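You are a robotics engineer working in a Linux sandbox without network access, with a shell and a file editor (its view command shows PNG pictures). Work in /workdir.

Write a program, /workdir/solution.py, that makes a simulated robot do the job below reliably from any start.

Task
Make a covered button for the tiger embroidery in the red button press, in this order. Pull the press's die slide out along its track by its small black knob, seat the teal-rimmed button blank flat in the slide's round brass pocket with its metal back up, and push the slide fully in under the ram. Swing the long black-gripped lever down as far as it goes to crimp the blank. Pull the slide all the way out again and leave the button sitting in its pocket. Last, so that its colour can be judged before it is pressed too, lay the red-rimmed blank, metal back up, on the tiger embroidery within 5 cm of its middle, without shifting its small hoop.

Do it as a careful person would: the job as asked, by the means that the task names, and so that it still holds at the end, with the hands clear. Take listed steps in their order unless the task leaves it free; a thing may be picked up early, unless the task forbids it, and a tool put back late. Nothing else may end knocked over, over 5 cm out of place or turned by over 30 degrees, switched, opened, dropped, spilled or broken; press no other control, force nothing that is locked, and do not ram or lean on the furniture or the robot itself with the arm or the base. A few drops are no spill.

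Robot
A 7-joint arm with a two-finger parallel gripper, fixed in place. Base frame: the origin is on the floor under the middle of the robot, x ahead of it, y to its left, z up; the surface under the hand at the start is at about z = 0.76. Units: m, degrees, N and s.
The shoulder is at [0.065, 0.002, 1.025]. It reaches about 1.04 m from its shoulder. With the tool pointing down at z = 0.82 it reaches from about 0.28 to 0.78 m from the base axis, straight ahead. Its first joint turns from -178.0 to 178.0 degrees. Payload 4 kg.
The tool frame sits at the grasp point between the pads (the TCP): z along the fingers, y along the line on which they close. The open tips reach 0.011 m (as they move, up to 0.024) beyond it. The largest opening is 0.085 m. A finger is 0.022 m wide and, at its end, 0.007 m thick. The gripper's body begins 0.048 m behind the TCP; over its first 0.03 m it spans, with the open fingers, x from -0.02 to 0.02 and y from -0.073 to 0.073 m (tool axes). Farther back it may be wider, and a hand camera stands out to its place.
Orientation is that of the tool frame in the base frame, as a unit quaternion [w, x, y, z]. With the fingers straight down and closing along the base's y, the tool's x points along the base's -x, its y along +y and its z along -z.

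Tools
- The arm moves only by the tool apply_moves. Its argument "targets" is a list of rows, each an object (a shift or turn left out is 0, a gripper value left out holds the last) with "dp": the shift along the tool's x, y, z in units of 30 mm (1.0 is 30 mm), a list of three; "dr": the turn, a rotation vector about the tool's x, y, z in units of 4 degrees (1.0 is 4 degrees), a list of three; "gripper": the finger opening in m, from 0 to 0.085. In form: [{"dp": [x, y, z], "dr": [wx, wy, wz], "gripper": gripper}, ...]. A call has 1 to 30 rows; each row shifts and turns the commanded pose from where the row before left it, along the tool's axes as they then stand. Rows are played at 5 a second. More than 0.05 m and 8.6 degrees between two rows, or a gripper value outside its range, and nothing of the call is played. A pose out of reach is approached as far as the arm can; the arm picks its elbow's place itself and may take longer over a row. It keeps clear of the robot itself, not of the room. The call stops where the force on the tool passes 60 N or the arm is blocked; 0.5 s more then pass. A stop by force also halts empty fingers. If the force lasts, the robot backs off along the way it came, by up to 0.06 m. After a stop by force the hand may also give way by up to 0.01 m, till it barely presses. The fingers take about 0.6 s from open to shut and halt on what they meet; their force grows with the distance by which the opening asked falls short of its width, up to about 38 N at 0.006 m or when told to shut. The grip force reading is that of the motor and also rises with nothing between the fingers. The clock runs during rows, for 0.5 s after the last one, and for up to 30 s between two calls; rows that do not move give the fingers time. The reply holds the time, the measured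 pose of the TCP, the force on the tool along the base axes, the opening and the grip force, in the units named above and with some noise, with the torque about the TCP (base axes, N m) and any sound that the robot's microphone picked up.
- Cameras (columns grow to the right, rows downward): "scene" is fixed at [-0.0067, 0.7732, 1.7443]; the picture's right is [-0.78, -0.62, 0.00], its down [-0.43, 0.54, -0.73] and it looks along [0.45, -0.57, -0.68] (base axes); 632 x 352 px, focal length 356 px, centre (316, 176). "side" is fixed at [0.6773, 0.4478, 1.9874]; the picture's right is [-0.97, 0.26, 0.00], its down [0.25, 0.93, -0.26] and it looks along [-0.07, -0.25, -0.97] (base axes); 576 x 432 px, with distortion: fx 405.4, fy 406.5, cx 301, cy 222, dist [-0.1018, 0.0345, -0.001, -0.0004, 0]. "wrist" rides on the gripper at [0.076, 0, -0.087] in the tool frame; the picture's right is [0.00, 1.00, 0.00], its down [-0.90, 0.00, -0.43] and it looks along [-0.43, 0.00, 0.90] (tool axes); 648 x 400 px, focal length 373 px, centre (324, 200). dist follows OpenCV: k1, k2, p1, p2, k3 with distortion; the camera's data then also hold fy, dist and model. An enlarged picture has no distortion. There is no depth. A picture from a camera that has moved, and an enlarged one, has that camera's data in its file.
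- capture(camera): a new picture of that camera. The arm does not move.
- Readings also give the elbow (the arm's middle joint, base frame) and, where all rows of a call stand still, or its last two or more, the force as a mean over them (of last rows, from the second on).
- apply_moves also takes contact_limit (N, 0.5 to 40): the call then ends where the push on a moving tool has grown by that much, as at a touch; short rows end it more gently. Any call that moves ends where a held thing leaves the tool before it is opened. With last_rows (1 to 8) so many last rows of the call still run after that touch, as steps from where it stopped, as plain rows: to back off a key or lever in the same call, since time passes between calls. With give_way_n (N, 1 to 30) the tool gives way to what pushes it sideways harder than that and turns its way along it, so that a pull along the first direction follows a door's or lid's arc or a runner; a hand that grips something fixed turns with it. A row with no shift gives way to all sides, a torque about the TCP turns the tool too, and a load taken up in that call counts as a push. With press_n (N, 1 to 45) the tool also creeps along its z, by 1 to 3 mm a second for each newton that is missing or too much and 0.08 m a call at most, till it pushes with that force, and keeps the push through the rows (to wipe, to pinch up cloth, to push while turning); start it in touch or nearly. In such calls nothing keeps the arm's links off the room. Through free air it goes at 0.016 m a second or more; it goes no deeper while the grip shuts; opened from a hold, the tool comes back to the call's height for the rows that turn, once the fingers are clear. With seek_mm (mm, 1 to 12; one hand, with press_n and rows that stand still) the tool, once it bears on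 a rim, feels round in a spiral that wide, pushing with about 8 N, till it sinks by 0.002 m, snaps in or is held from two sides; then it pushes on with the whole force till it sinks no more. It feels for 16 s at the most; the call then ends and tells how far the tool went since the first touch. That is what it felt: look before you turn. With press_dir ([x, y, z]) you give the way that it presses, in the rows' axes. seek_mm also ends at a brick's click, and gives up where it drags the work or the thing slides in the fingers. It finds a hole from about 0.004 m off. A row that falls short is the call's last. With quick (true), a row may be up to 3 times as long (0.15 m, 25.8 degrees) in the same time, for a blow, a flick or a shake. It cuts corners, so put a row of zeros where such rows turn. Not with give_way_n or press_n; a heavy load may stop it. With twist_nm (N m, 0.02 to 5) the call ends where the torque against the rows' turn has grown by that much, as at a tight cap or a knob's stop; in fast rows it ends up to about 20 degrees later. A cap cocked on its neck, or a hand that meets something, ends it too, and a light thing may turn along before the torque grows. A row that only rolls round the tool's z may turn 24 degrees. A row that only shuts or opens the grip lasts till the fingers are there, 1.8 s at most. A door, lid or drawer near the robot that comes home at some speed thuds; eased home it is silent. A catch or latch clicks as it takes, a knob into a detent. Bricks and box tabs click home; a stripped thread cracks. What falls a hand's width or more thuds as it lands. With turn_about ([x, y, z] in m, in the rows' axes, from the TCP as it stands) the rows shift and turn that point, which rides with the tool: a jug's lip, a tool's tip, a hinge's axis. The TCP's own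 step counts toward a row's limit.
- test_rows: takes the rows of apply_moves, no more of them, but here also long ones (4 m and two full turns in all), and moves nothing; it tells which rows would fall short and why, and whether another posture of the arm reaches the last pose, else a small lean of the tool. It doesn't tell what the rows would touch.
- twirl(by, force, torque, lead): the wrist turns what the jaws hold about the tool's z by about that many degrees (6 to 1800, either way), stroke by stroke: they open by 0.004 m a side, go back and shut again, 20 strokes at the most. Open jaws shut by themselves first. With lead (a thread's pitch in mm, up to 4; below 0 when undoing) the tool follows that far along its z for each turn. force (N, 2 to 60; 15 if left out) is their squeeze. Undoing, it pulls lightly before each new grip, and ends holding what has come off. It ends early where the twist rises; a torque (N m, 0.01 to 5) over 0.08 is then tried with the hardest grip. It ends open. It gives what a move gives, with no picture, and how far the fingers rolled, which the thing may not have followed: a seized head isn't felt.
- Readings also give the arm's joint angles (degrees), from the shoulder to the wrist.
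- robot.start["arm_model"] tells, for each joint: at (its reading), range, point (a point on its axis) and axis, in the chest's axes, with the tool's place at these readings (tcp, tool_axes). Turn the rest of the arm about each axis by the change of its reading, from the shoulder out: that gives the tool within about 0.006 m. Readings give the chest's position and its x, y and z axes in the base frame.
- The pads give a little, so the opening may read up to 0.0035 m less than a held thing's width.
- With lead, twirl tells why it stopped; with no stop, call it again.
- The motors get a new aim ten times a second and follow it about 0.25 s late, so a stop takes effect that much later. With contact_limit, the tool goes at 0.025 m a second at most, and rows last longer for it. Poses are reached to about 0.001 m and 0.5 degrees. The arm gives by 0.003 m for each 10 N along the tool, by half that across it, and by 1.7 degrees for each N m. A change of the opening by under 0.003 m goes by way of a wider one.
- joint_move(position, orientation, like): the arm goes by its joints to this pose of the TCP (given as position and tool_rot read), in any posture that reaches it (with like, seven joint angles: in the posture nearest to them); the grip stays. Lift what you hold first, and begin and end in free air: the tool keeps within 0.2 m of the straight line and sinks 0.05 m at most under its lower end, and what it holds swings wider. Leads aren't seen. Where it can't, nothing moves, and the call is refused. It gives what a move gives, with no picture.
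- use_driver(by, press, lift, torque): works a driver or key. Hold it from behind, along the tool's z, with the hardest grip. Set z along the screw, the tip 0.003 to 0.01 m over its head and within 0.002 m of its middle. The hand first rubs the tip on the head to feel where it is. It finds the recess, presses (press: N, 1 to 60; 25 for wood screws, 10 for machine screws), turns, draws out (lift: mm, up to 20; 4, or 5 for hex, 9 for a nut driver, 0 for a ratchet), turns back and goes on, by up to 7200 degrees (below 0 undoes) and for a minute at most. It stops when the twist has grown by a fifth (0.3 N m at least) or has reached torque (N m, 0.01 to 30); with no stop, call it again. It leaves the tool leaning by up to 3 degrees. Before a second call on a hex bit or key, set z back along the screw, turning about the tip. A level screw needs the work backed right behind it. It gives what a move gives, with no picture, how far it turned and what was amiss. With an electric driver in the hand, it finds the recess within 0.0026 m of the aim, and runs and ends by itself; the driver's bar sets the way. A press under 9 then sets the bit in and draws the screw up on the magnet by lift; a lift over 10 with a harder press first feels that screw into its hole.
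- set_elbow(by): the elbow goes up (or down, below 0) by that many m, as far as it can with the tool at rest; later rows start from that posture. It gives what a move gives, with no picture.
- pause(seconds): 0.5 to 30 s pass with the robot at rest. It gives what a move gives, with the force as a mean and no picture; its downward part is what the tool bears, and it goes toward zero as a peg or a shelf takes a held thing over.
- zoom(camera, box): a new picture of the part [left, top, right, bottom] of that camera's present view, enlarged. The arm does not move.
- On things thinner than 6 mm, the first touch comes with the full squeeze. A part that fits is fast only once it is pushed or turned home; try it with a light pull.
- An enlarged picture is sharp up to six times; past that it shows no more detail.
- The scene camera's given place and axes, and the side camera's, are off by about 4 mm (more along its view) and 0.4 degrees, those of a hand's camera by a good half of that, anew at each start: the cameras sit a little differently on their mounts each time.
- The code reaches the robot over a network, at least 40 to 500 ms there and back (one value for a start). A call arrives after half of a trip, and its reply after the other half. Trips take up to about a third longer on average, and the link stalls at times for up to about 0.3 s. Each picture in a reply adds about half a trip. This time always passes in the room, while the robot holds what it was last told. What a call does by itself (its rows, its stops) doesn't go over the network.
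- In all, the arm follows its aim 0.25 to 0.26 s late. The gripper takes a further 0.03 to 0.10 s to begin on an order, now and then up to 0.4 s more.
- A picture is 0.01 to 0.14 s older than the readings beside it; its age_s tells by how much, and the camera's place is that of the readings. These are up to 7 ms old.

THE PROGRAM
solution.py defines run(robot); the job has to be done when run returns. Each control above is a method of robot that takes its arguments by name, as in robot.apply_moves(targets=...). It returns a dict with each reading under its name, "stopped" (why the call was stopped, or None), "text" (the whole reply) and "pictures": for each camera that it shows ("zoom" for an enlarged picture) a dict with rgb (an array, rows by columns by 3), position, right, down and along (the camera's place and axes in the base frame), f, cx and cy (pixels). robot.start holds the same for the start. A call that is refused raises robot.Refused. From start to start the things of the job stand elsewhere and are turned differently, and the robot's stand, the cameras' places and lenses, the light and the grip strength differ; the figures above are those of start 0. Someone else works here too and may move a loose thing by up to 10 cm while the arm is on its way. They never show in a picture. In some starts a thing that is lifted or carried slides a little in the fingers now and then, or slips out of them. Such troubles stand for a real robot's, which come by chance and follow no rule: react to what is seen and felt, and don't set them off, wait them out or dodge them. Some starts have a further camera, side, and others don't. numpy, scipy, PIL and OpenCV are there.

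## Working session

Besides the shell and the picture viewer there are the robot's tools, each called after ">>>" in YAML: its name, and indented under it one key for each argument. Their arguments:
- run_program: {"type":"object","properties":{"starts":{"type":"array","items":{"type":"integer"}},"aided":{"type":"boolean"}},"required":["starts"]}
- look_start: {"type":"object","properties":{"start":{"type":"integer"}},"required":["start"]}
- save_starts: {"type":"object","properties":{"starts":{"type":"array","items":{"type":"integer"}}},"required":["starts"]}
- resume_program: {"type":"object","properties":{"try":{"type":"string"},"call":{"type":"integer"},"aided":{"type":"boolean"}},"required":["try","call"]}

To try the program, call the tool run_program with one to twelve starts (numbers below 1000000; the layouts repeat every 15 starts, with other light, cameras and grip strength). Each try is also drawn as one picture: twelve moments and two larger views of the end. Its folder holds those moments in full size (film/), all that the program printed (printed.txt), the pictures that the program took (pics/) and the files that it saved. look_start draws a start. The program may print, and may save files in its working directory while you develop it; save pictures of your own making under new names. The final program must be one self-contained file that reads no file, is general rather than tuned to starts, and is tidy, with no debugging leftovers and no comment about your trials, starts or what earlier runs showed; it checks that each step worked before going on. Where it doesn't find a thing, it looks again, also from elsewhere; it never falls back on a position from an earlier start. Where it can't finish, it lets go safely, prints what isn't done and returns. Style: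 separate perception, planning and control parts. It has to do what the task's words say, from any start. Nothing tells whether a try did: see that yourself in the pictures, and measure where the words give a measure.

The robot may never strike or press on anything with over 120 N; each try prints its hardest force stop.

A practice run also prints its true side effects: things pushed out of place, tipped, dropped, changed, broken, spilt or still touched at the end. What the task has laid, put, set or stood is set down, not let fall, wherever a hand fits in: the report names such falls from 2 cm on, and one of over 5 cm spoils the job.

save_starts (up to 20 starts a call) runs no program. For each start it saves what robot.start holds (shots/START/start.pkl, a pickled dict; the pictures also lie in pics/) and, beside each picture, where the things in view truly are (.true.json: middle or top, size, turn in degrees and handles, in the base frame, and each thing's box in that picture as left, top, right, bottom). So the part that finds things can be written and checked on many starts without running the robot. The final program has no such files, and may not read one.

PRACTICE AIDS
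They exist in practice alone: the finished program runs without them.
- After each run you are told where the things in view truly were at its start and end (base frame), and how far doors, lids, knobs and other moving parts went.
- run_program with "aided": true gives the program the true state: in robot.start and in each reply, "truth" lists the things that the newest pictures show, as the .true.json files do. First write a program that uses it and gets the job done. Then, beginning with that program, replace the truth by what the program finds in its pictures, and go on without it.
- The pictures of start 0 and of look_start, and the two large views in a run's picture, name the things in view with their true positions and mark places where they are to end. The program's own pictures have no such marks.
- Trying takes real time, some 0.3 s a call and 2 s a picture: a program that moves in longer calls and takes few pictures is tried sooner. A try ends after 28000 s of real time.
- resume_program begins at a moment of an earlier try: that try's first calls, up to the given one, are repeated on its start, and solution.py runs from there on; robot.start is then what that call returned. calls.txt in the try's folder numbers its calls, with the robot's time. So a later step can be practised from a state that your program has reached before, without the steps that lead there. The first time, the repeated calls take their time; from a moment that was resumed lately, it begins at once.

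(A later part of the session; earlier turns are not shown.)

```bash
cd /workdir && cat src/d_kin.py src/e_route.py src/f_poses.py
```

```text
# ======================================================================================
# Planning
# ======================================================================================

AMPLE_ROOM = 12.0           # to the joints' ends
CROSSING_HEIGHT = 0.17      # of the tool over the table: above the clutter
HOVER = 0.045               # over a place where a blank is taken or laid
RIGHTING_TILT = 24.0        # of the hand, as it takes a blank that is askew
WIDE_OPEN, HALF_OPEN, RIM_OPEN, SHUT = 0.085, 0.040, 0.034, 0.0
Route = namedtuple("Route", "cost posture way")
Berth = namedtuple("Berth", "foot heading tilt")    # where a blank is to be laid, and the hand's least lean there


class Kinematics:
    """The arm's joints: where a posture puts the tool, and which postures can follow a path."""

    def __init__(self, start):
        model = start["arm_model"]
        chest, axes = np.array(start["chest position"]), np.array(start["chest axes"]).T
        self.zero = np.array(model["at"], float)
        self.low, self.high = np.array(model["range"], float).T
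        self.points = np.array(model["point"]) @ axes.T + chest
        self.axes = np.array(model["axis"]) @ axes.T
        self.axes /= np.linalg.norm(self.axes, axis=1, keepdims=True)
        self.crosses = [np.cross(np.eye(3), axis) for axis in self.axes]
        self.tool = Pose(axes @ model["tcp"] + chest,
                         Rotation.from_matrix(axes @ np.array(model["tool_axes"]).T).as_matrix())
        self.upright, points, _ = self.forward(np.zeros(7))
        self.shoulder = np.array([*points[0][:2], points[1][2]])
        self.upper_arm, self.forearm, self.hand = np.diff([*points[[1, 3, 5], 2], self.upright.p[2]])

    def forward(self, joints):
        """The tool's pose, and a point and the axis of every joint."""
        R, shift, points, axes = np.eye(3), np.zeros(3), [], []
        for point, axis, cross, angle in zip(self.points, self.axes, self.crosses,
                                             np.radians(joints - self.zero)):
            points.append(R @ point + shift)
            axes.append(R @ axis)
            R = R @ (np.eye(3) + np.sin(angle) * cross + (1 - np.cos(angle)) * cross @ cross)
            shift = points[-1] - R @ point
        return Pose(R @ self.tool.p + shift, R @ self.tool.R), np.array(points), np.array(axes)

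    def solve(self, pose, joints):
        """The posture for a pose that needs the least motion from the given one, or None."""
        for _ in range(20):
            now, points, axes = self.forward(joints)
            error = np.r_[pose.p - now.p, 0.3 * Rotation.from_matrix(pose.R @ now.R.T).as_rotvec()]
            if np.linalg.norm(error) < 5e-4:
                return joints
            jacobian = np.vstack([np.cross(axes, now.p - points).T, 0.3 * axes.T])
            change = np.degrees(jacobian.T @ np.linalg.solve(jacobian @ jacobian.T + 1e-4 * np.eye(6), error))
            joints = joints + change * min(1.0, 15.0 / np.abs(change).max())
        return None

    def postures(self, pose):
        """Postures for a pose, with the elbow swung more or less to either side."""
        reach = pose.p - self.hand * pose.R[:, 2] - self.shoulder
        length = np.linalg.norm(reach)
        along = (self.upper_arm ** 2 - self.forearm ** 2 + length ** 2) / (2 * length)
        if not abs(along) < self.upper_arm:
            return
        line = reach / length
        side = np.cross(UP, line) / np.linalg.norm(np.cross(UP, line))
        for swing in np.radians(np.arange(-60, 61, 10)):
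            upper = along * line + np.sqrt(self.upper_arm ** 2 - along ** 2) * (
                np.cos(swing) * np.cross(line, side) + np.sin(swing) * side)
            q1 = azimuth(upper)
            q2 = np.degrees(np.arccos(np.clip(upper[2] / self.upper_arm, -1, 1)))
            R = turn("z", q1) @ turn("y", q2)
            lower = R.T @ (reach - upper) / self.forearm
            q3, q4 = -azimuth(lower), np.degrees(np.arccos(np.clip(lower[2], -1, 1)))
            R = (R @ turn("z", -q3) @ turn("y", q4)).T @ pose.R @ self.upright.R.T
            q5, q6 = -azimuth(R[:, 2]), np.degrees(np.arccos(np.clip(R[2, 2], -1, 1)))
            q7 = -azimuth([-R[2, 0], R[2, 1]])
            joints = self.solve(pose, np.array([q1, q2, q3, q4, q5, q6, q7]))
            if joints is not None and self.room(joints) > 0:
                yield joints

    def room(self, joints):
        """Degrees left to the joints' ends, to a straight elbow or wrist and to an elbow below the shoulder."""
        return min((joints - self.low).min(), (self.high - joints).min(),
                   0.8 * (joints[3] - 10.0), joints[5], 95.0 - abs(joints[1]))

    def follow(self, joints, path):
        """The least room on the way along a path (below 0 where it fails), and the last posture."""
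        least = np.inf
        for pose in subdivide(self.forward(joints)[0], path, 0.05, 10.0):
            joints = self.solve(pose, joints)
            if joints is None or self.room(joints) < 0:
                return -1.0, None
            least = min(least, self.room(joints))
        return least, joints


def safe_height(press, p):
    """The least height for the tool to cross at a place; over the lever if that may be near."""
    near_lever = press is None or press.from_lever(p) < 0.11
    return TABLE_Z + (LEVER_TOP + 0.08 if near_lever else CROSSING_HEIGHT)


def crossings(start, goal, press):
    """Ways from one pose to another at a safe height: turning the short way, and the long way."""
    parts = np.linspace(0.0, 1.0, 9)
    places = start.p + parts[:, None] * (goal.p - start.p)
    radii = np.hypot(places[:, 0], places[:, 1])
    places[:, :2] *= np.maximum(1.0, 0.95 * np.interp(parts, [0, 1], radii[[0, -1]]) / (radii + 1e-6))[:, None]
    height = max(safe_height(press, place) for place in places)
    places[:, 2] = np.interp(parts, [0, 1], np.maximum(places[[0, -1], 2], height))
    short = wrap(heading_of(goal.R) - heading_of(start.R))
    lean = turn_between(start.R, turn("z", -short) @ goal.R)
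    for spin in (short, short - np.copysign(360.0, short)):
        yield [Pose(place, turn("z", part * spin) @ start.R
                    @ Rotation.from_rotvec(part * lean, degrees=True).as_matrix())
               for part, place in zip(parts, places)] + [goal]


def way_out(tool, press):
    """The way from wherever the tool stands to free air, in front of the press if that is near."""
    back = backed_off(tool, 0.05)
    way = [back, at_height(back, max(back.p[2], TABLE_Z + CROSSING_HEIGHT))]
    if press and press.from_lever(back.p) < 0.13:
        way.append(at_height(before_press(press, tool.R), way[-1].p[2]))
    return way


def best_crossing(kinematics, joints, legs, press):
    """(room, way): the better way from a posture to the first of some legs, judged with all of them.

    A leg is a list of poses that are followed in straight lines; a crossing leads to each leg.
    """
    best = (-1.0, None)
    for way in crossings(kinematics.forward(joints)[0], legs[0][0], press):
        room, last = kinematics.follow(joints, way + legs[0][1:])
        if room > 0 and legs[1:]:
            room = min(room, best_crossing(kinematics, last, legs[1:], press)[0])
        if room > best[0]:
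            best = (room, way)
        if room >= AMPLE_ROOM:
            break
    return best


def staging_pose(pose):
    """A place high up and near the robot, where the arm is free to change its posture."""
    return Pose(0.45 * level(azimuth(pose.p)) + (TABLE_Z + 0.34) * UP, tool_axes(heading_of(pose.R), 0.0))


def routes(kinematics, joints, legs, press):
    """The routes to the first leg: a direct one, and if that is tight, those with a change of posture."""
    def tightness(room):
        return 2.0 * max(0.0, 1.0 - room / AMPLE_ROOM)

    room, way = best_crossing(kinematics, joints, legs, press)
    if way:
        yield Route(tightness(room), None, way)
    if room < AMPLE_ROOM / 2 and all(any(True for _ in kinematics.postures(leg[-1])) for leg in legs):
        for posture in kinematics.postures(staging_pose(legs[0][0])):
            room, way = best_crossing(kinematics, posture, legs, press)
            if way:
                effort = np.abs(posture - joints).max() / 1000.0 + abs(posture[2]) / 500.0
                yield Route(1.0 + effort + tightness(room), posture, way)


def choose_route(kinematics, joints, options, press):
    """(route, legs) for the cheapest of the options, which are pairs of a cost and legs; or None."""
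    best, best_cost = None, np.inf
    for cost, legs in sorted(options, key=lambda option: option[0]):
        if cost >= best_cost:
            break
        for route in routes(kinematics, joints, legs, press):
            if cost + route.cost < best_cost:
                best, best_cost = (route, legs), cost + route.cost
    return best


def in_order(legs):
    """Options for single legs, of which the earlier are liked better."""
    return [(0.2 * number, [leg]) for number, leg in enumerate(legs)]


def look_pose(target, heading, tilt, distance):
    """The tool's pose that has the target in the middle of the hand's picture."""
    R = tool_axes(heading, tilt)
    return Pose(target - distance * R @ turn("y", -CAMERA_PITCH)[:, 2] - R @ CAMERA_PLACE, R)


def views_from_above(target, distance):
    """Poses that look at a place from above, or as nearly so as the arm may manage; the best first."""
    return [look_pose(target, azimuth(target) + spin, tilt, distance)
            for tilt, spins in ((-CAMERA_PITCH, (180, 130, -130)), (-10, (180, 90, -90)), (15, (40, -40)))
            for spin in spins]


def survey_poses(first_side):
    """Poses that show the whole table: from high up, and then piece by piece from nearer."""
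    for bearing in (60, 20, -20, -60, -100):
        yield look_pose(0.56 * level(first_side * bearing) + TABLE_Z * UP, first_side * bearing + 180, -33.5, 0.68)
    for radius, tilt, sweep in ((0.36, -CAMERA_PITCH, first_side), (0.70, -45.0, -first_side)):
        for bearing in sweep * np.arange(-105, 106, 30):
            yield look_pose(radius * level(bearing) + TABLE_Z * UP, bearing + 180, tilt, 0.48)


def press_views(press):
    """Three lists of poses to choose from: over the press's front, from its side, and from low down."""
    side = 1 if wrap(press.heading - azimuth(press.origin)) > 0 else -1
    return [[look_pose(press.at([-0.025, 0.0, 0.02]), press.heading + side * spin, tilt, distance)
             for spin, tilt in choices]
            for distance, choices in ((0.30, ((40, 15), (35, 25), (30, 32), (-40, 15), (-30, 32))),
                                      (0.27, ((0, 36), (10, 36), (-10, 36))),
                                      (0.31, ((0, 8), (0, 14), (0, 20), (0, 26), (15, 20))))]


def slide_views(press):
    """Poses that show the slide at any travel."""
    return [look_pose(press.at([-0.055, 0.0, SLIDE_TOP]), press.heading + spin, tilt, 0.25)
            for tilt in (10, 18, 26) for spin in (0, 10, -10)]


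def blank_views(press, place):
    """Poses that show a blank and what is round it."""
    if press.covers(place):
        return slide_views(press)
    return views_from_above(place, 0.35 if press.from_lever(place) > 0.18 else 0.52)


def before_press(press, R):
    """The pose from which the hand goes down to the slide."""
    return Pose(press.at([-0.16, 0.0, 0.18]), R)


def knob_pose(press, travel):
    R = tool_axes(press.heading, 30.0)
    return Pose(press.at(KNOB - [travel, 0.0, 0.0]) - 0.017 * R[:, 2], R)


def lever_pose(press, angle, side):
    """The hold on the lever's grip, swung by an angle.

    On the way the hand rolls round the lever to one side, so that a finger comes to lie on top of it:
    friction alone would not pass the crimping force on.
    """
    lever = turn("z", press.heading) @ turn("y", -(angle + LEVER_REST))[:, 2]
    roll = Rotation.from_rotvec(side * np.interp(angle, [40, 75], [0, 65]) * lever, degrees=True)
    R = roll.as_matrix() @ tool_axes(press.heading, 55.0 + angle / 9.0)
    return Pose(press.at(LEVER_PIVOT) + LEVER_GRIP * lever - 0.008 * R[:, 2], R)


def lever_leg(press, side):
    """From in front of the lever to its grip, and down with it."""
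    near = backed_off(lever_pose(press, 0, side), 0.10)
    return [shifted(near, -0.07 * level(press.heading)), near,
            *(lever_pose(press, angle, side) for angle in range(0, 100, 5))]


def lever_angle(press, tool):
    """The lever's angle, from the pose of the tool that holds it."""
    arm = (tool.p + 0.008 * tool.R[:, 2] - press.at(LEVER_PIVOT)) @ turn("z", press.heading)
    return float(np.degrees(np.arctan2(-arm[0], arm[2]))) - LEVER_REST


def grasp_pose(foot, heading, tilt, behind=0.0065):
    """The fingertips round a blank: their lowest corners just clear of what it lies on, and behind its middle."""
    R = tool_axes(heading, tilt)
    clearance = 0.0008 if foot[2] < TABLE_Z + 0.003 else 0.0035     # cloth and threads must not be pinched
    return Pose(foot + clearance * UP - behind * level(heading) - R @ FINGER_CORNER, R)


def berth_at(kinematics, foot, heading):
    """The berth at a place, with the least lean at which the arm reaches it with room to spare."""
    for tilt in range(5, 40, 5):
        hover = shifted(grasp_pose(foot, heading, tilt), HOVER * UP)
        if any(kinematics.room(posture) >= AMPLE_ROOM for posture in kinematics.postures(hover)):
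            break
    return Berth(foot, heading, tilt)


def laying_pose(held, berth):
    """The tool's pose that lays a held blank at a berth, as flat as may be and with nothing lower than that."""
    tilt = np.degrees(np.arctan2(-held.normal[0], -held.normal[2]))
    R = tool_axes(berth.heading, np.clip(tilt, berth.tilt, 35.0))
    overhang = max((R @ (held.foot - FINGER_CORNER))[2], BLANK_RADIUS * np.hypot(*(R @ held.normal)[:2]))
    return Pose(berth.foot - R @ held.foot + overhang * UP, R)


def points_in(boxes, pose):
    """Points spread over boxes in the tool frame and over their mirror images, with the tool at a pose."""
    half = np.vstack([np.stack(np.meshgrid(*(np.linspace(*span, 3) for span in box)), -1).reshape(-1, 3)
                      for box in boxes])
    return pose.p + np.vstack([half, half * [1, -1, 1]]) @ pose.R.T


def crowding(free_space, points):
    """How many of some points may lie in something; the low ones count most."""
    weights = np.interp(points[:, 2] - TABLE_Z, [0.02, 0.10], [1.0, 0.1])
    return float(weights @ np.interp(free_space.intrusion(points), [-0.004, 0.012], [0.0, 1.0]) ** 2)


def grasp_leg(foot, heading, tilt):
    grasp = grasp_pose(foot, heading, tilt)
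    return [shifted(grasp, HOVER * UP), grasp]


def grasp_options(free_space, foot, normal, tilt, tool, tried):
    """Options to pick a blank up; untried ones with room, little turning and a square hold cost least."""
    for heading in range(-180, 180, 5):
        leg = grasp_leg(foot, heading, tilt)
        yield (crowding(free_space, points_in(HAND_BOXES, leg[-1]))
               + 0.003 * abs(wrap(heading - heading_of(tool.R)))
               + 10.0 * abs(normal @ leg[-1].R[:, 1])
               + sum(max(0.0, 3.0 - 0.15 * abs(wrap(heading - failed))) for failed in tried)), [leg]


def righting_options(free_space, blank, tool):
    """Options to lower an askew blank, just picked up, on to a bare place nearby.

    An upturned one is stood on its edge: being tapered, it topples from there on to its face.
    """
    tilt = RIGHTING_TILT - 87.0 * (blank.tilt > 90)
    for site in grid(floor_under(blank.back), 0.10, 0.05).reshape(-1, 3):
        cost = crowding(free_space, grid(site, 0.04, 0.01).reshape(-1, 3)) + 2.0 * apart(site, blank.back)
        for spin in range(-180, 180, 30):
            R = tool_axes(heading_of(tool.R) + spin, tilt)
            low = Pose(site - R @ FINGER_CORNER, R)
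            hand = points_in(HAND_BOXES + WRIST_BOXES, shifted(low, 0.015 * UP))
            yield cost + crowding(free_space, hand) + 0.003 * abs(spin), [[shifted(low, HOVER * UP), low]]


def grasps_for(blank, heading, tilt, pocket):
    """The fingers' opening, and the grasps to try in turn. At the pocket the fingertips rest on its rim."""
    if apart(blank.back, pocket) < 0.012:
        foot = np.array([*blank.back[:2], TABLE_Z + POCKET_RIM - 0.0047])
        return RIM_OPEN, [grasp_pose(foot, heading, tilt, 0.0035)]
    return HALF_OPEN, [grasp_pose(blank.foot, heading, tilt, behind) for behind in (0.0065, 0.0095)]


def pocket_leg(press, held, berth):
    laying = laying_pose(held, berth)
    return [before_press(press, laying.R), shifted(laying, HOVER * UP), laying]


def hoop_berths(kinematics, hoop):
    """Berths for several headings, each as far out as the tiger's tail may turn out to be."""
    return [berth_at(kinematics, hoop + TAIL_RADIUS * level(heading), heading)
            for heading in azimuth(hoop) + np.array([30, -30, 50, -50])]


def hoop_leg(held, berth):
    """From a pose that shows the whole hoop down to a berth in it."""
    laying = laying_pose(held, berth)
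    return [shifted(laying, 0.12 * UP - 0.05 * level(berth.heading)), laying]
```

```bash
cd /workdir && cat src/g_control.py src/h_job.py
```

```text
# ======================================================================================
# Control
# ======================================================================================


class Arm:
    """Moves the tool along poses, and keeps the newest readings."""

    def __init__(self, robot):
        self.robot = robot
        self.readings = robot.start
        self.kinematics = Kinematics(robot.start)

    def call(self, control, **arguments):
        try:
            self.readings = {**self.readings, **getattr(self.robot, control)(**arguments)}
        except self.robot.Refused as refusal:
            raise JobError(f"{control} was refused ({refusal})") from None
        return self.readings

    @property
    def pose(self):
        w, x, y, z = self.readings["tool_rot"]
        return Pose(np.array(self.readings["position"]), Rotation.from_quat([x, y, z, w]).as_matrix())

    @property
    def force(self):
        return np.array(self.readings["ft_force"])

    def grips(self):
        return self.readings["opening"] > 0.004 and self.readings["finger_force"] > 5.0

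    def holds(self, width):
        return self.grips() and abs(self.readings["opening"] - width) < 0.004

    def play(self, poses, step, start=None, **limits):
        """Go through the poses in steps; returns why the tool stopped early, or None."""
        last, rows = start or self.pose, []
        for pose in subdivide(last, poses, step, 7.0):
            rows.append({"dp": (last.R.T @ (pose.p - last.p) / 0.03).tolist(),
                         "dr": (turn_between(last.R, pose.R) / 4.0).tolist()})
            last = pose
        for first in range(0, len(rows), 30):
            if self.call("apply_moves", targets=rows[first:first + 30], **limits)["stopped"]:
                return self.readings["stopped"]
        return None

    def move(self, poses, step=0.03, **options):
        """A move that is to meet nothing."""
        why = self.play(poses, step, **options)
        if why:
            raise JobError(f"the arm was stopped ({why})")

    def feel(self, pose, newtons, step=0.002):
        """A slow move that ends at a touch; tells whether it did."""
        return self.play([pose], step, contact_limit=newtons) is not None

    def settle(self, pose):
        """Take out what is left of the error at a pose."""
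        for _ in range(3):
            if np.linalg.norm(pose.p - self.pose.p) < 0.0007:
                break
            self.move([shifted(self.pose, 0.55 * (pose.p - self.pose.p))])
        if np.linalg.norm(pose.p - self.pose.p) > 0.004:
            raise JobError("the arm fell short of a pose")

    def grip(self, opening):
        self.call("apply_moves", targets=[{"gripper": opening}])

    def reach(self, options, press):
        """Go to the start of the best option's legs; returns them, or None if there is no way to any."""
        choice = choose_route(self.kinematics, np.array(self.readings["joint angles"]), options, press)
        if choice is None:
            return None
        route, legs = choice
        if route.posture is not None:
            self.change_posture(route.posture, press)
        self.move(route.way, 0.04)
        return legs

    def change_posture(self, posture, press):
        self.move(next(crossings(self.pose, Pose(staging_pose(self.pose).p, self.pose.R), press)), 0.04)
        goal = self.kinematics.forward(posture)[0]
        x, y, z, w = Rotation.from_matrix(goal.R).as_quat()
        self.call("joint_move", position=goal.p.tolist(), orientation=[w, x, y, z], like=posture.tolist())


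class Eye:
    """Takes pictures with the hand's camera, and keeps what is known of the error of its mount."""

    def __init__(self, arm):
        self.arm = arm
        self.mount = np.zeros(6)
        first = View(arm.readings["pictures"]["wrist"], self.mount)
        self.size, tool = first.size, arm.pose
        self.on_tool = first.stated._replace(position=tool.R.T @ (first.stated.position - tool.p),
                                             axes=tool.R.T @ first.stated.axes)

    def look(self):
        return View(self.arm.call("capture", camera="wrist")["pictures"]["wrist"], self.mount)

    def zoom(self, place, height):
        """An enlarged picture round a place, about this many metres high there."""
        tool = self.arm.pose
        place = tool.R.T @ (place - tool.p)
        part = np.clip(self.on_tool.f * height / max(self.on_tool.depth(place), 0.05) / self.size[1], 1 / 6, 1)
        half = part * self.size / 2
        middle = np.clip(self.on_tool.project(place), half, self.size - half)
        box = [int(edge) for edge in (*(middle - half), *(middle + half))]
        return View(self.arm.call("zoom", camera="wrist", box=box)["pictures"]["zoom"], self.mount)


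# ======================================================================================
# The job
# ======================================================================================

COLOURS = ("teal", "red")
CRIMP_FORCE = 30.0          # N, at the lever's grip
RELEASE_GAP = 0.0045        # over the embroidery: pressing on it would make the light hoop slide
MOST_SETBACKS = 6           # in one step


class Job:
    """The steps of the job, and what is known of the things."""

    def __init__(self, robot):
        self.arm = Arm(robot)
        self.eye = Eye(self.arm)
        self.setbacks = 0       # in the present step
        self.press = None
        self.sightings = []     # of the press's bolts
        self.travel = None      # of the slide
        self.places = {}        # where the press, the blanks and the hoop were last seen
        self.overviews = []
        self.held = None        # the blank in the fingers, in the tool frame
        self.colour = None      # of that blank
        self.source = None      # the pose in which a blank was last taken from the table
        self.tried = []         # the headings of the grasps that have failed since then
        self.handled = set()    # the colours of the blanks that have been touched, and so may lie upturned

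    def steps(self):
        return [("find the press", self.find_press),
                ("pull the slide out", lambda: self.move_slide(SLIDE_TRAVEL)),
                ("seat the teal blank in the pocket", self.seat_blank),
                ("push the slide in", lambda: self.move_slide(0.0)),
                ("crimp the blank", self.crimp),
                ("pull the slide out again", self.present_button),
                ("lay the red blank on the embroidery", self.lay_blank)]

    def go(self, options, purpose):
        legs = self.arm.reach(options, self.press)
        if legs is None:
            raise JobError(f"the arm has no way to {purpose}")
        return legs[0]

    def go_to_view(self, poses):
        """Go to the first of these poses that suits the arm; after each setback, begin one further on."""
        first = self.setbacks % len(poses)
        return self.arm.reach(in_order([pose] for pose in poses[first:] + poses[:first]), self.press) is not None

    # Looking for things

    def search(self, names):
        """Look the table over until these things have been seen."""
        for pose in survey_poses(1 if azimuth(self.arm.pose.p) > 0 else -1):
            if all(name in self.places for name in names):
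                return
            if self.go_to_view([pose]):
                self.note(self.eye.look())

    def note(self, view):
        """Keep the places of the things in a picture from high up that are not known yet."""
        self.overviews = [view] + self.overviews[:5]
        if self.press is None and (press := spot_press(view)):
            self.press, self.places["press"] = press, press.origin
        if "hoop" not in self.places and (hoop := spot_hoop(view)) is not None:
            self.places["hoop"] = hoop
        for colour in COLOURS:
            if colour not in self.places and (blank := self.confirm_blank(view, colour)):
                self.places[colour] = blank.foot

    def confirm_blank(self, view, colour, hints=()):
        """The blank of this colour in the present view, if an enlarged picture bears it out."""
        hoop = self.places.get("hoop")
        for place in [*spot_blanks(view, colour)[:2], *hints]:
            close = self.eye.zoom(place, 0.08)
            if blank := find_blank(close, colour, place):
                return grounded(close, blank, hoop, 0.006 if self.press and self.press.covers(blank.back) else HOVER)
        for place in spot_faces(view, colour)[:3] if colour in self.handled else []:
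            if blank := find_face(self.eye.zoom(place, 0.08), colour, floor_under(place, hoop)):
                return blank
        return None

    def look_again(self, name):
        """Forget where a thing was, and look for it round there from higher up."""
        if self.go_to_view(views_from_above(self.places.pop(name), 0.52)):
            self.note(self.eye.look())

    def place_of(self, name):
        self.search([name])
        if name not in self.places:
            raise JobError(f"the {name}{' blank' * (name in COLOURS)} is not to be seen")
        return self.places[name]

    # The press

    def find_press(self):
        self.search(["press", "hoop", *COLOURS])
        self.place_of("press")
        for poses in reversed(press_views(self.press)):
            if self.go_to_view(poses):
                view = self.eye.look()
                if not self.sightings:
                    self.press = match_press(view, self.press.origin, 0.02, self.press.heading + np.arange(-6, 7),
                                             0.0015) or self.press
                self.refine_press(view)
        if len(self.sightings) < 6:
            self.press, self.sightings = None, []
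            del self.places["press"]
            raise JobError("too few of the press's bolts are to be seen")

    def refine_press(self, view):
        self.sightings += find_bolts(view, self.press, 0.005 if len(self.sightings) > 2 else 0.011)
        if len(self.sightings) > 2:
            self.press, self.eye.mount = fit_press(self.press, self.sightings)
            view.camera = view.stated.remounted(self.eye.mount)

    def look_at_slide(self):
        if not self.go_to_view(slide_views(self.press)):
            raise JobError("the arm has no way to look at the slide")
        view = self.eye.look()
        self.refine_press(view)
        self.travel = slide_travel(view, self.press)
        if self.travel is None:
            raise JobError("the slide is not to be seen")

    def move_slide(self, goal):
        """Take the slide by its knob to one end of its track."""
        arm = self.arm
        if self.travel is None:
            self.look_at_slide()
        hold = knob_pose(self.press, self.travel)
        beyond = knob_pose(self.press, goal + np.copysign(0.006, goal - SLIDE_TRAVEL / 2))
        front = before_press(self.press, hold.R)
        self.go(in_order([[front, hold, beyond]]), "the slide's knob")
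        self.travel = None
        arm.grip(HALF_OPEN)
        arm.move([backed_off(hold, 0.03)])
        arm.move([hold], 0.005, contact_limit=8)
        arm.settle(hold)
        arm.grip(SHUT)
        if not arm.holds(KNOB_WIDTH):
            raise JobError("the fingers missed the knob")
        at_stop = arm.feel(beyond, 8, 0.005)
        arm.grip(HALF_OPEN)
        arm.move([backed_off(arm.pose, 0.05), front])
        self.look_at_slide()
        if not at_stop or abs(self.travel - goal) > 0.003:
            raise JobError("the slide is not at the end of its track")

    def crimp(self, force=CRIMP_FORCE):
        """Swing the lever down until it stops on the blank, press on, and lead it back up."""
        arm, press = self.arm, self.press
        legs = {side: lever_leg(press, side) for side in (1, -1)}
        leg = self.go(in_order(legs.values()), "the lever")
        side = 1 if leg is legs[1] else -1
        front, near, hold = leg[:3]
        arm.grip(0.06)
        arm.move([near])
        arm.move([hold], 0.01, contact_limit=10)
        arm.settle(hold)
        arm.grip(SHUT)
        if not arm.holds(LEVER_WIDTH):
            raise JobError("the fingers missed the lever")
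        angle, push = 0, 0.0
        for goal in (30, 55, 70, 78, 82, 84, 86, 88, *range(89, 104)):
            self.swing(angle, goal, side)
            angle, push = goal, arm.force @ turn("z", press.heading) @ turn("y", -goal)[:, 0]
            if push > force:
                break
        reached = lever_angle(press, arm.pose)
        self.swing(angle, 3, side)
        arm.grip(0.06)
        arm.move([backed_off(arm.pose, 0.10), front])
        if push <= force or reached < 76:
            raise JobError("the lever did not come down to its stop")

    def swing(self, start, goal, side):
        poses = [lever_pose(self.press, angle, side) for angle in np.linspace(start, goal, 2 + abs(goal - start) // 3)]
        self.arm.move(poses[1:], start=poses[0])

    def pocket_state(self):
        """What the present view shows flat in the pocket: "blank", "button" or None."""
        seat = self.press.pocket(self.travel) + BACK_HEIGHT * UP
        view = self.eye.zoom(seat, 0.055)
        blank = find_blank(view, "teal", seat)
        if blank is None or blank.tilt > 8 or apart(at_level(view, blank, seat[2]).back, seat) > 0.0035:
            return None
        return "button" if is_crimped(view, blank) else "blank"

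    def present_button(self):
        self.move_slide(SLIDE_TRAVEL)
        state = self.pocket_state()
        if state == "blank":
            self.move_slide(0.0)
            self.crimp(1.25 * CRIMP_FORCE)
            self.move_slide(SLIDE_TRAVEL)
            state = self.pocket_state()
        if state != "button":
            raise JobError("there is no crimped button in the pocket")

    # The blanks

    def look_down_on(self, colour):
        """The blank where it lies now, and the picture from above that shows it."""
        for _ in range(4):
            place = self.place_of(colour)
            view = self.eye.look() if self.go_to_view(blank_views(self.press, place)) else None
            blank = view and self.confirm_blank(view, colour, [place])
            if blank is None:
                self.look_again(colour)
                continue
            self.places[colour] = blank.foot
            if apart(blank.foot, place) < 0.04:
                return blank, view
        raise JobError(f"the {colour} blank is not where it was seen")

    def make_ready(self, colour):
        """See to it that a blank lies metal back up; returns it, and the room round it."""
        for _ in range(3):
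            self.arm.grip(WIDE_OPEN)
            blank, view = self.look_down_on(colour)
            self.arm.grip(HALF_OPEN)
            self.handled.add(colour)
            free_space = FreeSpace(view, blank, self.overviews)
            if not blank.askew or self.press.covers(blank.foot):
                return blank, free_space
            self.right(colour, blank, free_space)
        raise JobError(f"the {colour} blank stays askew")

    def right(self, colour, blank, free_space):
        """Take a blank that is askew to a bare place, where it settles metal back up."""
        arm, foot = self.arm, floor_under(blank.back, self.places.get("hoop"))
        options = grasp_options(free_space, foot, blank.normal, RIGHTING_TILT, arm.pose, self.tried)
        hover, grasp = self.go(options, f"the {colour} blank")
        self.tried.append(heading_of(grasp.R))
        self.lower_fingers(grasp, 0.022)
        arm.grip(SHUT)
        if not arm.grips():
            raise JobError(f"the fingers missed the {colour} blank")
        self.held, self.colour, self.tried = blank.held_by(arm.pose), colour, []
        self.source = self.source or arm.pose
        arm.move([hover], 0.01)
        _, low = self.go(righting_options(free_space, blank, arm.pose), "a bare place")
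        arm.feel(low, 2.5, 0.003)
        self.release(floor_under(arm.pose.p))

    def pick_up(self, colour, berth, onward):
        """Take a blank from wherever it lies, in a hold with which the arm can follow the onward leg to a berth."""
        arm, press, tilt = self.arm, self.press, np.clip(berth.tilt, 15, 25)
        blank, free_space = self.make_ready(colour)
        if press.covers(blank.foot):
            leg = grasp_leg(blank.foot, press.heading, tilt)
            options = in_order([[before_press(press, leg[0].R), *leg]])
        else:
            options = [(cost, [leg, onward(blank.held_by(leg[-1]), berth)])
                       for cost, (leg,) in grasp_options(free_space, blank.foot, UP, tilt, arm.pose, self.tried)]
        *approach, grasp = self.go(options, f"the {colour} blank")
        arm.move(approach[1:], 0.015)
        view = self.eye.zoom(blank.back, 0.06)
        seen = find_blank(view, colour, blank.back)
        if seen is None or apart(seen.back, blank.back) > 0.015:
            raise JobError(f"the {colour} blank is no longer where it was")
        self.tried.append(heading_of(grasp.R))
        self.close_on(colour, grounded(view, seen, self.places.get("hoop"), 0.006), heading_of(grasp.R), tilt)
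        self.tried = []
        if self.source is None or not press.covers(blank.foot):
            self.source = arm.pose
        arm.move(approach[::-1], 0.01)

    def lower_fingers(self, grasp, clearance):
        """Go down to a grasp, gently over the last clearance; tells whether the fingers got there."""
        arm, above = self.arm, shifted(grasp, clearance * UP)
        arm.move([above], 0.005, contact_limit=4)
        arm.settle(above)
        if not arm.feel(grasp, 3, 0.003):
            arm.settle(grasp)
        return arm.pose.p[2] < grasp.p[2] + 0.003

    def close_on(self, colour, blank, heading, tilt):
        """Lower the fingers round a blank, shut them, and see how they hold it."""
        arm = self.arm
        opening, grasps = grasps_for(blank, heading, tilt, self.press.pocket(self.travel))
        arm.grip(opening)
        if not any(self.lower_fingers(grasp, 0.014) for grasp in grasps):
            raise JobError("the fingers met something beside the blank")
        arm.grip(SHUT)
        view = self.eye.zoom(blank.back, 0.04)
        seen = find_blank(view, colour, blank.back)
        if seen is None or not arm.holds(2 * BLANK_RADIUS):
            raise JobError(f"the fingers missed the {colour} blank")
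        self.held = at_level(view, seen, blank.back[2])._replace(normal=blank.normal).held_by(arm.pose)
        self.colour = colour

    def check_hold(self):
        """See where the blank sits in the fingers now; tells whether it showed."""
        expected = self.held.carried_to(self.arm.pose)
        view = self.eye.zoom(expected.back, 0.045)
        seen = find_blank(view, self.colour, expected.back)
        if not self.arm.holds(2 * BLANK_RADIUS):
            raise JobError(f"the {self.colour} blank has slipped")
        if seen:
            unmoved = at_level(view, seen, expected.back[2])._replace(normal=expected.normal)
            moved = apart(unmoved.back, expected.back) > 0.001 or seen.normal @ expected.normal < np.cos(np.radians(6))
            self.held = (seen if moved else unmoved).held_by(self.arm.pose)
        return bool(seen)

    def set_down(self, berth, clearance):
        """Lower the held blank to a berth, gently over the last clearance and only until a touch, and let go."""
        arm, seen = self.arm, self.check_hold()
        for height in (0.025, clearance):
            arm.move([shifted(laying_pose(self.held, berth), height * UP)], 0.005, contact_limit=4)
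            seen |= self.check_hold()
        if not seen:
            raise JobError(f"the {self.colour} blank is not to be seen in the fingers")
        laying = laying_pose(self.held, berth)
        arm.settle(shifted(laying, clearance * UP))
        arm.feel(at_height(arm.pose, laying.p[2]), 2.5, 0.001)
        self.release(berth.foot)

    def release(self, place):
        self.arm.grip(HALF_OPEN)
        self.places[self.colour], self.held = place, None
        self.arm.move([shifted(self.arm.pose, HOVER * UP)], 0.01)

    def seat_blank(self):
        if self.travel is None or self.travel < SLIDE_TRAVEL - 0.004:
            self.move_slide(SLIDE_TRAVEL)
        press = self.press
        berth = berth_at(self.arm.kinematics, press.pocket(SLIDE_TRAVEL), press.heading)
        self.pick_up("teal", berth, partial(pocket_leg, press))
        _, hover, _ = self.go(in_order([pocket_leg(press, self.held, berth)]), "the pocket")
        self.arm.move([hover], 0.015)
        view = self.eye.look()
        self.refine_press(view)
        self.travel = slide_travel(view, self.press) or self.travel
        self.set_down(berth._replace(foot=self.press.pocket(self.travel)), POCKET_RIM - POCKET_FLOOR + 0.004)
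        if not self.pocket_state():
            self.stand_back()
            self.look_at_slide()
            if not self.pocket_state():
                raise JobError("the teal blank does not lie flat in the pocket")

    def come_to_hoop(self):
        """Bring the held blank over the hoop; returns the place on it where the blank is to lie."""
        for _ in range(4):
            hoop = self.place_of("hoop")
            berths = hoop_berths(self.arm.kinematics, hoop)
            self.go(in_order(hoop_leg(self.held, berth) for berth in berths), "the hoop")
            view = self.eye.look()
            seen = spot_hoop(view)
            if seen is None:
                self.look_again("hoop")
                continue
            self.places["hoop"] = seen
            if apart(seen, hoop) < 0.025:
                return spot_tail(view, seen)
        raise JobError("the hoop is not where it was seen")

    def lay_blank(self):
        arm = self.arm
        self.pick_up("red", hoop_berths(arm.kinematics, self.place_of("hoop"))[0], hoop_leg)
        foot, lookout = self.come_to_hoop(), arm.pose
        berth = berth_at(arm.kinematics, foot + RELEASE_GAP * UP, heading_of(lookout.R))
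        arm.move([shifted(laying_pose(self.held, berth), HOVER * UP)], 0.015)
        self.set_down(berth, 0.006)
        blank = find_blank(self.eye.zoom(foot, 0.07), "red", foot + BACK_HEIGHT * UP)
        arm.move([lookout])
        hoop = spot_hoop(self.eye.look())
        if blank is None:
            blank, _ = self.look_down_on("red")
        if hoop is None:
            self.look_again("hoop")
        else:
            self.places["hoop"] = hoop
        if blank.askew or apart(blank.back, self.place_of("hoop")) > 0.038:
            raise JobError("the red blank does not lie on the embroidery")

    # After a mishap, and at the end

    def stand_back(self):
        self.arm.play(way_out(self.arm.pose, self.press), 0.015)

    def let_go(self):
        """Empty the hand and bring it clear. A blank goes back to where it came from, or else straight down."""
        arm = self.arm
        if self.held and arm.grips():
            self.stand_back()
            with suppress(JobError):
                arm.reach(in_order([[shifted(self.source, HOVER * UP), self.source]]), self.press)
        if self.held and arm.grips():
            arm.feel(at_height(arm.pose, self.source.p[2]), 2.5, 0.003)
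        if self.held:
            self.places[self.colour], self.held = floor_under(arm.pose.p), None
        if arm.readings["finger_force"] > 5.0:
            arm.grip(max(HALF_OPEN, min(arm.readings["opening"] + 0.01, WIDE_OPEN)))
        self.stand_back()


def run(robot):
    job = Job(robot)
    steps = job.steps()
    while steps and job.setbacks < MOST_SETBACKS:
        name, step = steps[0]
        try:
            step()
            print(f"Done: {name}.")
            steps, job.setbacks = steps[1:], 0
        except JobError as error:
            print(f"Setback ({name}): {error}.")
            job.setbacks += 1
            job.let_go()
    job.stand_back()
    for name, _ in steps:
        print(f"Not done: {name}.")
```

```bash
cd /workdir && cat dev/hooks.py dev/drops.py; ls dev; ls runs/030_start61; wc runs/030_start*/log.txt
```

```text
# ---- development hooks ----
import builtins as _b, time as _t
np.set_printoptions(suppress=True, precision=1, linewidth=220)
_log = open('log.txt', 'w')
def LOG(*a): _b.print(*a, file=_log, flush=True)
def print(*a):
    LOG('>>', *a)
    if not a[0].startswith('Done'): _b.print(*a)
_call = Arm.call
_n = [0]; TRUTH = []
def _logged(self, control, **k):
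    self.readings.pop('heard', None); r = _call(self, control, **k); _n[0] += 1
    ex = {a: b for a, b in k.items() if a not in ('targets', 'camera', 'position', 'orientation', 'like')}
    if 'targets' in k: ex['n'] = len(k['targets']); ex.update({'g': t['gripper'] for t in k['targets'] if 'gripper' in t})
    LOG('%3d %5.1f %s' % (_n[0], r['time'], control[:7]), ex, np.array(r['position']) * 1000, 'F', r['ft_force'], 'o', r['opening'], r['finger_force'], (r['stopped'] or '')[:130].replace('the force on the tool changed by as much as was asked; the commanded pose now lies on the row', 'TOUCH'), *[(a, b) for a, b in r.items() if 'sound' in a or 'hear' in a])
    if control in ('capture', 'zoom') and 'truth' in r:
        LOG('      truth', *['%s %s%s;' % (t['name'][:3], [round(1000 * x) for x in t['centre']], ' t%d' % t['tilt'] if t.get('tilt') else '') for t in r['truth'] if t['name'] in ('button blank', 'tiger embroidery hoop')])
        TRUTH.append((_n[0], r['truth']))
        import pickle; pickle.dump(TRUTH, open('truth.pkl', 'wb'))
    return r
Arm.call = _logged
def _show(v):
    if isinstance(v, Blank): return 'Blank%s tilt %.1f' % (v.back * 1000, v.tilt)
    if isinstance(v, Berth): return 'Berth%s %.0f %d' % (v.foot * 1000, v.heading, v.tilt)
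    if isinstance(v, Press): return 'Press%s %.2f' % (v.origin * 1000, v.heading)
    if isinstance(v, np.ndarray): return str(v * 1000) if v.shape != (6,) else '%s %s' % (v[:3] * 1000, np.round(v[3:] * 100))
    if isinstance(v, float): return '%.4f' % v
    if isinstance(v, (list, tuple)): return '[' + ', '.join(_show(x) for x in v[:4]) + ']'
    return str(v)
def _wrap(name):
    f = globals()[name]
    def g(*a, **k):
        v = f(*a, **k); LOG('      ', name, *[x for x in a if isinstance(x, str)], _show(v)); return v
    globals()[name] = g
for _name in ('spot_press', 'spot_hoop', 'spot_blanks', 'spot_faces', 'find_face', 'spot_tail', 'find_blank', 'grounded', 'fit_press', 'slide_travel', 'berth_at', 'lever_angle', 'is_crimped'): _wrap(_name)
_choose = choose_route
def choose_route(kin, joints, options, press):
    t0 = _t.time(); options = list(options); v = _choose(kin, joints, options, press)
    if 20 < len(options) < 100: LOG('       costs', ' '.join('%d:%.1f' % (heading_of(o[1][0][0].R), o[0]) for o in options[::2]))
    LOG('       route', None if v is None else ('cost %.2f' % v[0].cost, v[0].posture, 'option', [i for i, o in enumerate(options) if o[1] is v[1]], 'heading %.0f' % heading_of(v[1][0][0].R)), '%.1fs' % (_t.time() - t0), 'q', joints)
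    return v

_check = Job.check_hold
def _ch(self):
    before = self.held; r = _check(self)
    LOG('       held', before.back * 1000, before.normal * 100, '->', self.held.back * 1000, self.held.normal * 100); return r
Job.check_hold = _ch

# ---- forced drops, to exercise the recoveries ----
_pick = Job.pick_up
_left = {'teal': 2, 'red': 2}
def _pick_and_drop(self, colour, berth, onward):
    _pick(self, colour, berth, onward)
    if _left[colour]:
        _left[colour] -= 1
        arm = self.arm; h = heading_of(arm.pose.R)
        base = np.r_[self.source.p[:2] if _left[colour] == 0 else arm.pose.p[:2], TABLE_Z]
        legs = arm.reach([(0.003 * abs(s), [[Pose(base + 0.10 * UP, tool_axes(h + s, -65))]]) for s in range(-180, 180, 30)], self.press)
        arm.grip(0.04); arm.call('pause', seconds=1)
        LOG('   FORCED DROP')
        raise JobError('forced drop')
Job.pick_up = _pick_and_drop
bolts.pkl
ctl0.py
dd.py
drops.py
e1.py
e2.py
e3.py
e4.py
e5.py
e6.py
geo.py
hooks.py
kin.py
last_full.py
layouts.py
lib.py
model0.py
mont.py
p0.py
pic.py
resume.py
sub.py
t1.py
t10.py
t11.py
t12.py
t13.py
t14.py
t15.py
t16.py
t17.py
t18.py
t19.py
t2.py
t20.py
t21.py
t22.py
t23.py
t24.py
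t25.py
t3.py
t4.py
t5.py
t6.py
t7.py
t8.py
t9.py
x1.py
x2.py
x3.py
x4.py
x5.py
x6.py
x7.py
calls.txt
film
film.png
log.txt
pics
printed.txt
solution.py
truth.pkl
   583   8529  50070 runs/030_start54/log.txt
   743   8914  52176 runs/030_start60/log.txt
   665   9779  56758 runs/030_start61/log.txt
   579   7097  41759 runs/030_start63/log.txt
  2570  34319 200763 total
```

```bash
cd /workdir && grep -n ">>" runs/030_start61/log.txt; sed -n 1,75p runs/030_start61/log.txt | cut -c1-220
```

```text
47:>> Done: find the press.
74:>> Setback (pull the slide out): the slide is not at the end of its track.
94:>> Done: pull the slide out.
130:>> Setback (seat the teal blank in the pocket): forced drop.
190:>> Setback (seat the teal blank in the pocket): forced drop.
311:>> Done: seat the teal blank in the pocket.
331:>> Done: push the slide in.
359:>> Done: crimp the blank.
382:>> Done: pull the slide out again.
421:>> Setback (lay the red blank on the embroidery): forced drop.
508:>> Setback (lay the red blank on the embroidery): forced drop.
552:>> Setback (lay the red blank on the embroidery): joint_move was refused (it found no way there; nothing moved).
664:>> Done: lay the red blank on the embroidery.
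       route ('cost 0.66', None, 'option', [0], 'heading -120') 0.0s q [  2.7   1.8 -19.8  80.3   0.6  98.  157.6]
  1   8.8 apply_m {'n': 26} [ 228.6  383.3 1317.7] F [0.3, -0.1, 0.5] o 0.0853 0.0 
  2   8.8 capture {} [ 228.6  383.3 1317.7] F [0.3, -0.1, 0.5] o 0.0853 0.0 
      truth but [354, -164, 767]; but [394, 126, 767]; tig [614, 552, 767];
       spot_press None
       spot_hoop [607.8 552.8 772. ]
       spot_blanks teal []
       spot_blanks red [[600.  531.6 769. ]]
  3   8.8 zoom {'box': [409, 59, 517, 126]} [ 228.6  383.3 1317.7] F [0.3, -0.1, 0.5] o 0.0853 0.0 
      truth but [354, -164, 767]; but [394, 126, 767]; tig [614, 552, 767];
       find_blank red None
       route ('cost 0.00', None, 'option', [0], 'heading -160') 0.0s q [109.   -6.6  33.1  70.2  10.5  83.1 -10.9]
  4  14.2 apply_m {'n': 10} [ 420.5  156.3 1319.5] F [-0.6, 0.4, 0.5] o 0.0853 0.0 
  5  14.2 capture {} [ 420.5  156.3 1319.5] F [-0.6, 0.4, 0.5] o 0.0853 0.0 
      truth but [354, -164, 767]; but [394, 126, 767]; tig [614, 552, 767];
       spot_press Press[ 808.2 -189.1  760. ] 0.00
       spot_blanks teal []
       spot_blanks red [[394.4 127.7 769. ], [601.4 532.7 769. ], [ 686.9 -145.3  769. ]]
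  6  14.2 zoom {'box': [280, 247, 388, 314]} [ 420.5  156.3 1319.5] F [-0.6, 0.4, 0.5] o 0.0853 0.0 
      truth but [354, -164, 767]; but [394, 126, 767]; tig [614, 552, 767];
       find_blank red Blank[392.8 128.4 765.2] tilt 4.4
       grounded Blank[393.  128.6 769. ] tilt 0.0
       route ('cost 0.00', None, 'option', [0], 'heading 160') 0.0s q [ 97.3 -16.7  43.6  73.7  28.4  87.8 -25.1]
  7  19.3 apply_m {'n': 10} [ 424.7 -155.9 1315.6] F [0.6, 0.9, -0.3] o 0.0853 0.1 
  8  19.3 capture {} [ 424.7 -155.9 1315.6] F [0.6, 0.9, -0.3] o 0.0853 0.1 
      truth but [354, -164, 767]; but [394, 126, 767]; tig [614, 552, 767];
       spot_blanks teal [[ 355.6 -161.6  769. ]]
  9  19.3 zoom {'box': [287, 266, 395, 333]} [ 424.7 -155.9 1315.6] F [0.6, 0.9, -0.3] o 0.0853 0.1 
      truth but [354, -164, 767]; but [394, 126, 767]; tig [614, 552, 767];
       find_blank teal Blank[ 354.9 -161.7  768.7] tilt 7.6
       grounded Blank[ 354.9 -161.7  769. ] tilt 0.0
       route ('cost 0.00', None, 'option', [4], 'heading 15') 0.6s q [ 76.7 -28.6  45.8  74.6  45.6  96.3 -33. ]
 10  27.1 apply_m {'n': 26} [ 666.7 -218.2  944.1] F [0.4, -0.2, -0.1] o 0.0853 0.1 
 11  27.1 capture {} [ 666.7 -218.2  944.1] F [0.4, -0.2, -0.1] o 0.0853 0.1 
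      truth but [354, -164, 767]; but [394, 126, 767]; tig [614, 552, 767]; but [695, -40, 767];
       fit_press [Press[ 810.1 -191.8  760. ] -0.11, [ 0.   0.1 -0.2] [-4.  6.  6.]]
       route ('cost 0.00', None, 'option', [1], 'heading 10') 0.2s q [ 127.8  -47.7  130.4   72.5   28.    56.8 -158.3]
 12  30.4 apply_m {'n': 11} [ 659.3 -211.7  881.2] F [-0.5, 0.4, 0.6] o 0.0853 0.0 
 13  30.4 capture {} [ 659.3 -211.7  881.2] F [-0.5, 0.4, 0.6] o 0.0853 0.0 
      truth but [354, -164, 767]; but [394, 126, 767]; tig [614, 552, 767]; but [695, -40, 767];
       fit_press [Press[ 809.6 -191.8  760. ] -0.08, [ 0.1 -0.5 -0.3] [-7.  7.  2.]]
       route ('cost 0.00', None, 'option', [0], 'heading 40') 0.0s q [ 120.5  -46.4  136.    97.7   20.7   17.5 -154.4]
 14  33.5 apply_m {'n': 11} [ 709.  -251.1  944.2] F [0.3, 0.3, 0.4] o 0.0853 0.2 
 15  33.5 capture {} [ 709.  -251.1  944.2] F [0.3, 0.3, 0.4] o 0.0853 0.2 
      truth but [354, -164, 767]; but [394, 126, 767]; tig [614, 552, 767]; but [695, -40, 767];
       fit_press [Press[ 809.6 -190.2  760. ] -0.06, [ 1.5 -0.5  0.2] [-12.  11.   2.]]
>> Done: find the press.
       route ('cost 0.23', None, 'option', [1], 'heading 10') 0.4s q [ 138.3  -61.1  131.6   38.2   28.6   82.8 -125.1]
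 16  36.9 apply_m {'n': 10} [ 699.5 -200.8  913.7] F [-1.3, -0.2, 0.5] o 0.0853 0.0 
 17  36.9 capture {} [ 699.5 -200.8  913.7] F [-1.3, -0.2, 0.5] o 0.0853 0.0 
      truth but [354, -164, 767]; but [394, 126, 767]; tig [614, 552, 767]; but [695, -40, 767];
       fit_press [Press[ 809.6 -190.3  760. ] -0.08, [ 1.4 -0.4  0.2] [-10.  10.   1.]]
       slide_travel 0.0000
       route ('cost 1.16', array([ -18.9,   10.9,    0.1,   84.3,   -0. ,   84.8, -161.1]), 'option', [0], 'heading -0') 0.1s q [ 142.5  -53.5  140.7   57.2   28.7   68.5 -165.1]
 18  41.5 apply_m {'n': 18} [ 433.9 -126.1 1100. ] F [0.4, 0.1, -0.2] o 0.0853 0.1 
 19  47.9 joint_m {} [ 431.6 -126.2 1100.4] F [1.1, 0.4, -0.4] o 0.0853 0.0 
 20  50.7 apply_m {'n': 10} [ 649.9 -190.   937.4] F [-1.1, -0.2, -0.4] o 0.0853 0.0 
 21  52.0 apply_m {'n': 1, 'g': 0.04} [ 649.8 -189.9  937.5] F [0.0, 0.7, 0.6] o 0.0404 0.0 
 22  53.7 apply_m {'n': 5} [ 746.1 -189.2  842.4] F [-1.3, 0.4, -0.2] o 0.0404 0.2 
 23  55.8 apply_m {'contact_limit': 8, 'n': 7} [ 761.6 -190.2  810.9] F [-0.5, 0.1, 0.9] o 0.0404 0.2 
 24  56.6 apply_m {'n': 1} [ 760.6 -191.   812.1] F [-0.1, 0.5, -0.5] o 0.0404 0.0 
 25  57.5 apply_m {'n': 1} [ 760.7 -190.9  811.9] F [-0.1, -0.3, -0.7] o 0.0404 0.0 
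 26  58.3 apply_m {'n': 1} [ 759.9 -190.   812.8] F [0.3, -0.3, 0.5] o 0.0404 0.0 
 27  59.6 apply_m {'n': 1, 'g': 0.0} [ 760.  -190.1  813.1] F [-0.2, -0.5, 0.5] o 0.0163 35.4 
 28  63.6 apply_m {'contact_limit': 8, 'n': 17} [ 680.  -189.9  813.2] F [6.4, 1.6, -0.3] o 0.0163 35.8 
 29  65.1 apply_m {'n': 1, 'g': 0.04} [ 680.  -190.   813.2] F [0.0, -0.5, 0.2] o 0.0398 0.1 
 30  66.8 apply_m {'n': 5} [ 644.2 -186.7  939.8] F [-0.1, 0.3, -0.1] o 0.0398 0.1 
       route ('cost 0.00', None, 'option', [0], 'heading -0') 0.0s q [ -25.5   30.3   -3.    94.6  -19.9   29.  -141.6]
 31  69.5 apply_m {'n': 10} [ 700.1 -193.9  914.7] F [0.5, -0.8, 0.8] o 0.0398 0.1 
 32  69.5 capture {} [ 700.1 -193.9  914.7] F [0.5, -0.8, 0.8] o 0.0398 0.1 
      truth but [354, -164, 767]; but [394, 126, 767]; tig [614, 552, 767]; but [695, -40, 767];
       fit_press [Press[ 809.6 -190.   760.1] -0.07, [ 1.7 -0.3  0.1] [-9.  9.  2.]]
       slide_travel 0.0800
>> Setback (pull the slide out): the slide is not at the end of its track.
 33  71.4 apply_m {'n': 5} [ 692.  -194.3  962.6] F [0.2, -0.7, 0.2] o 0.0398 0.0 
```

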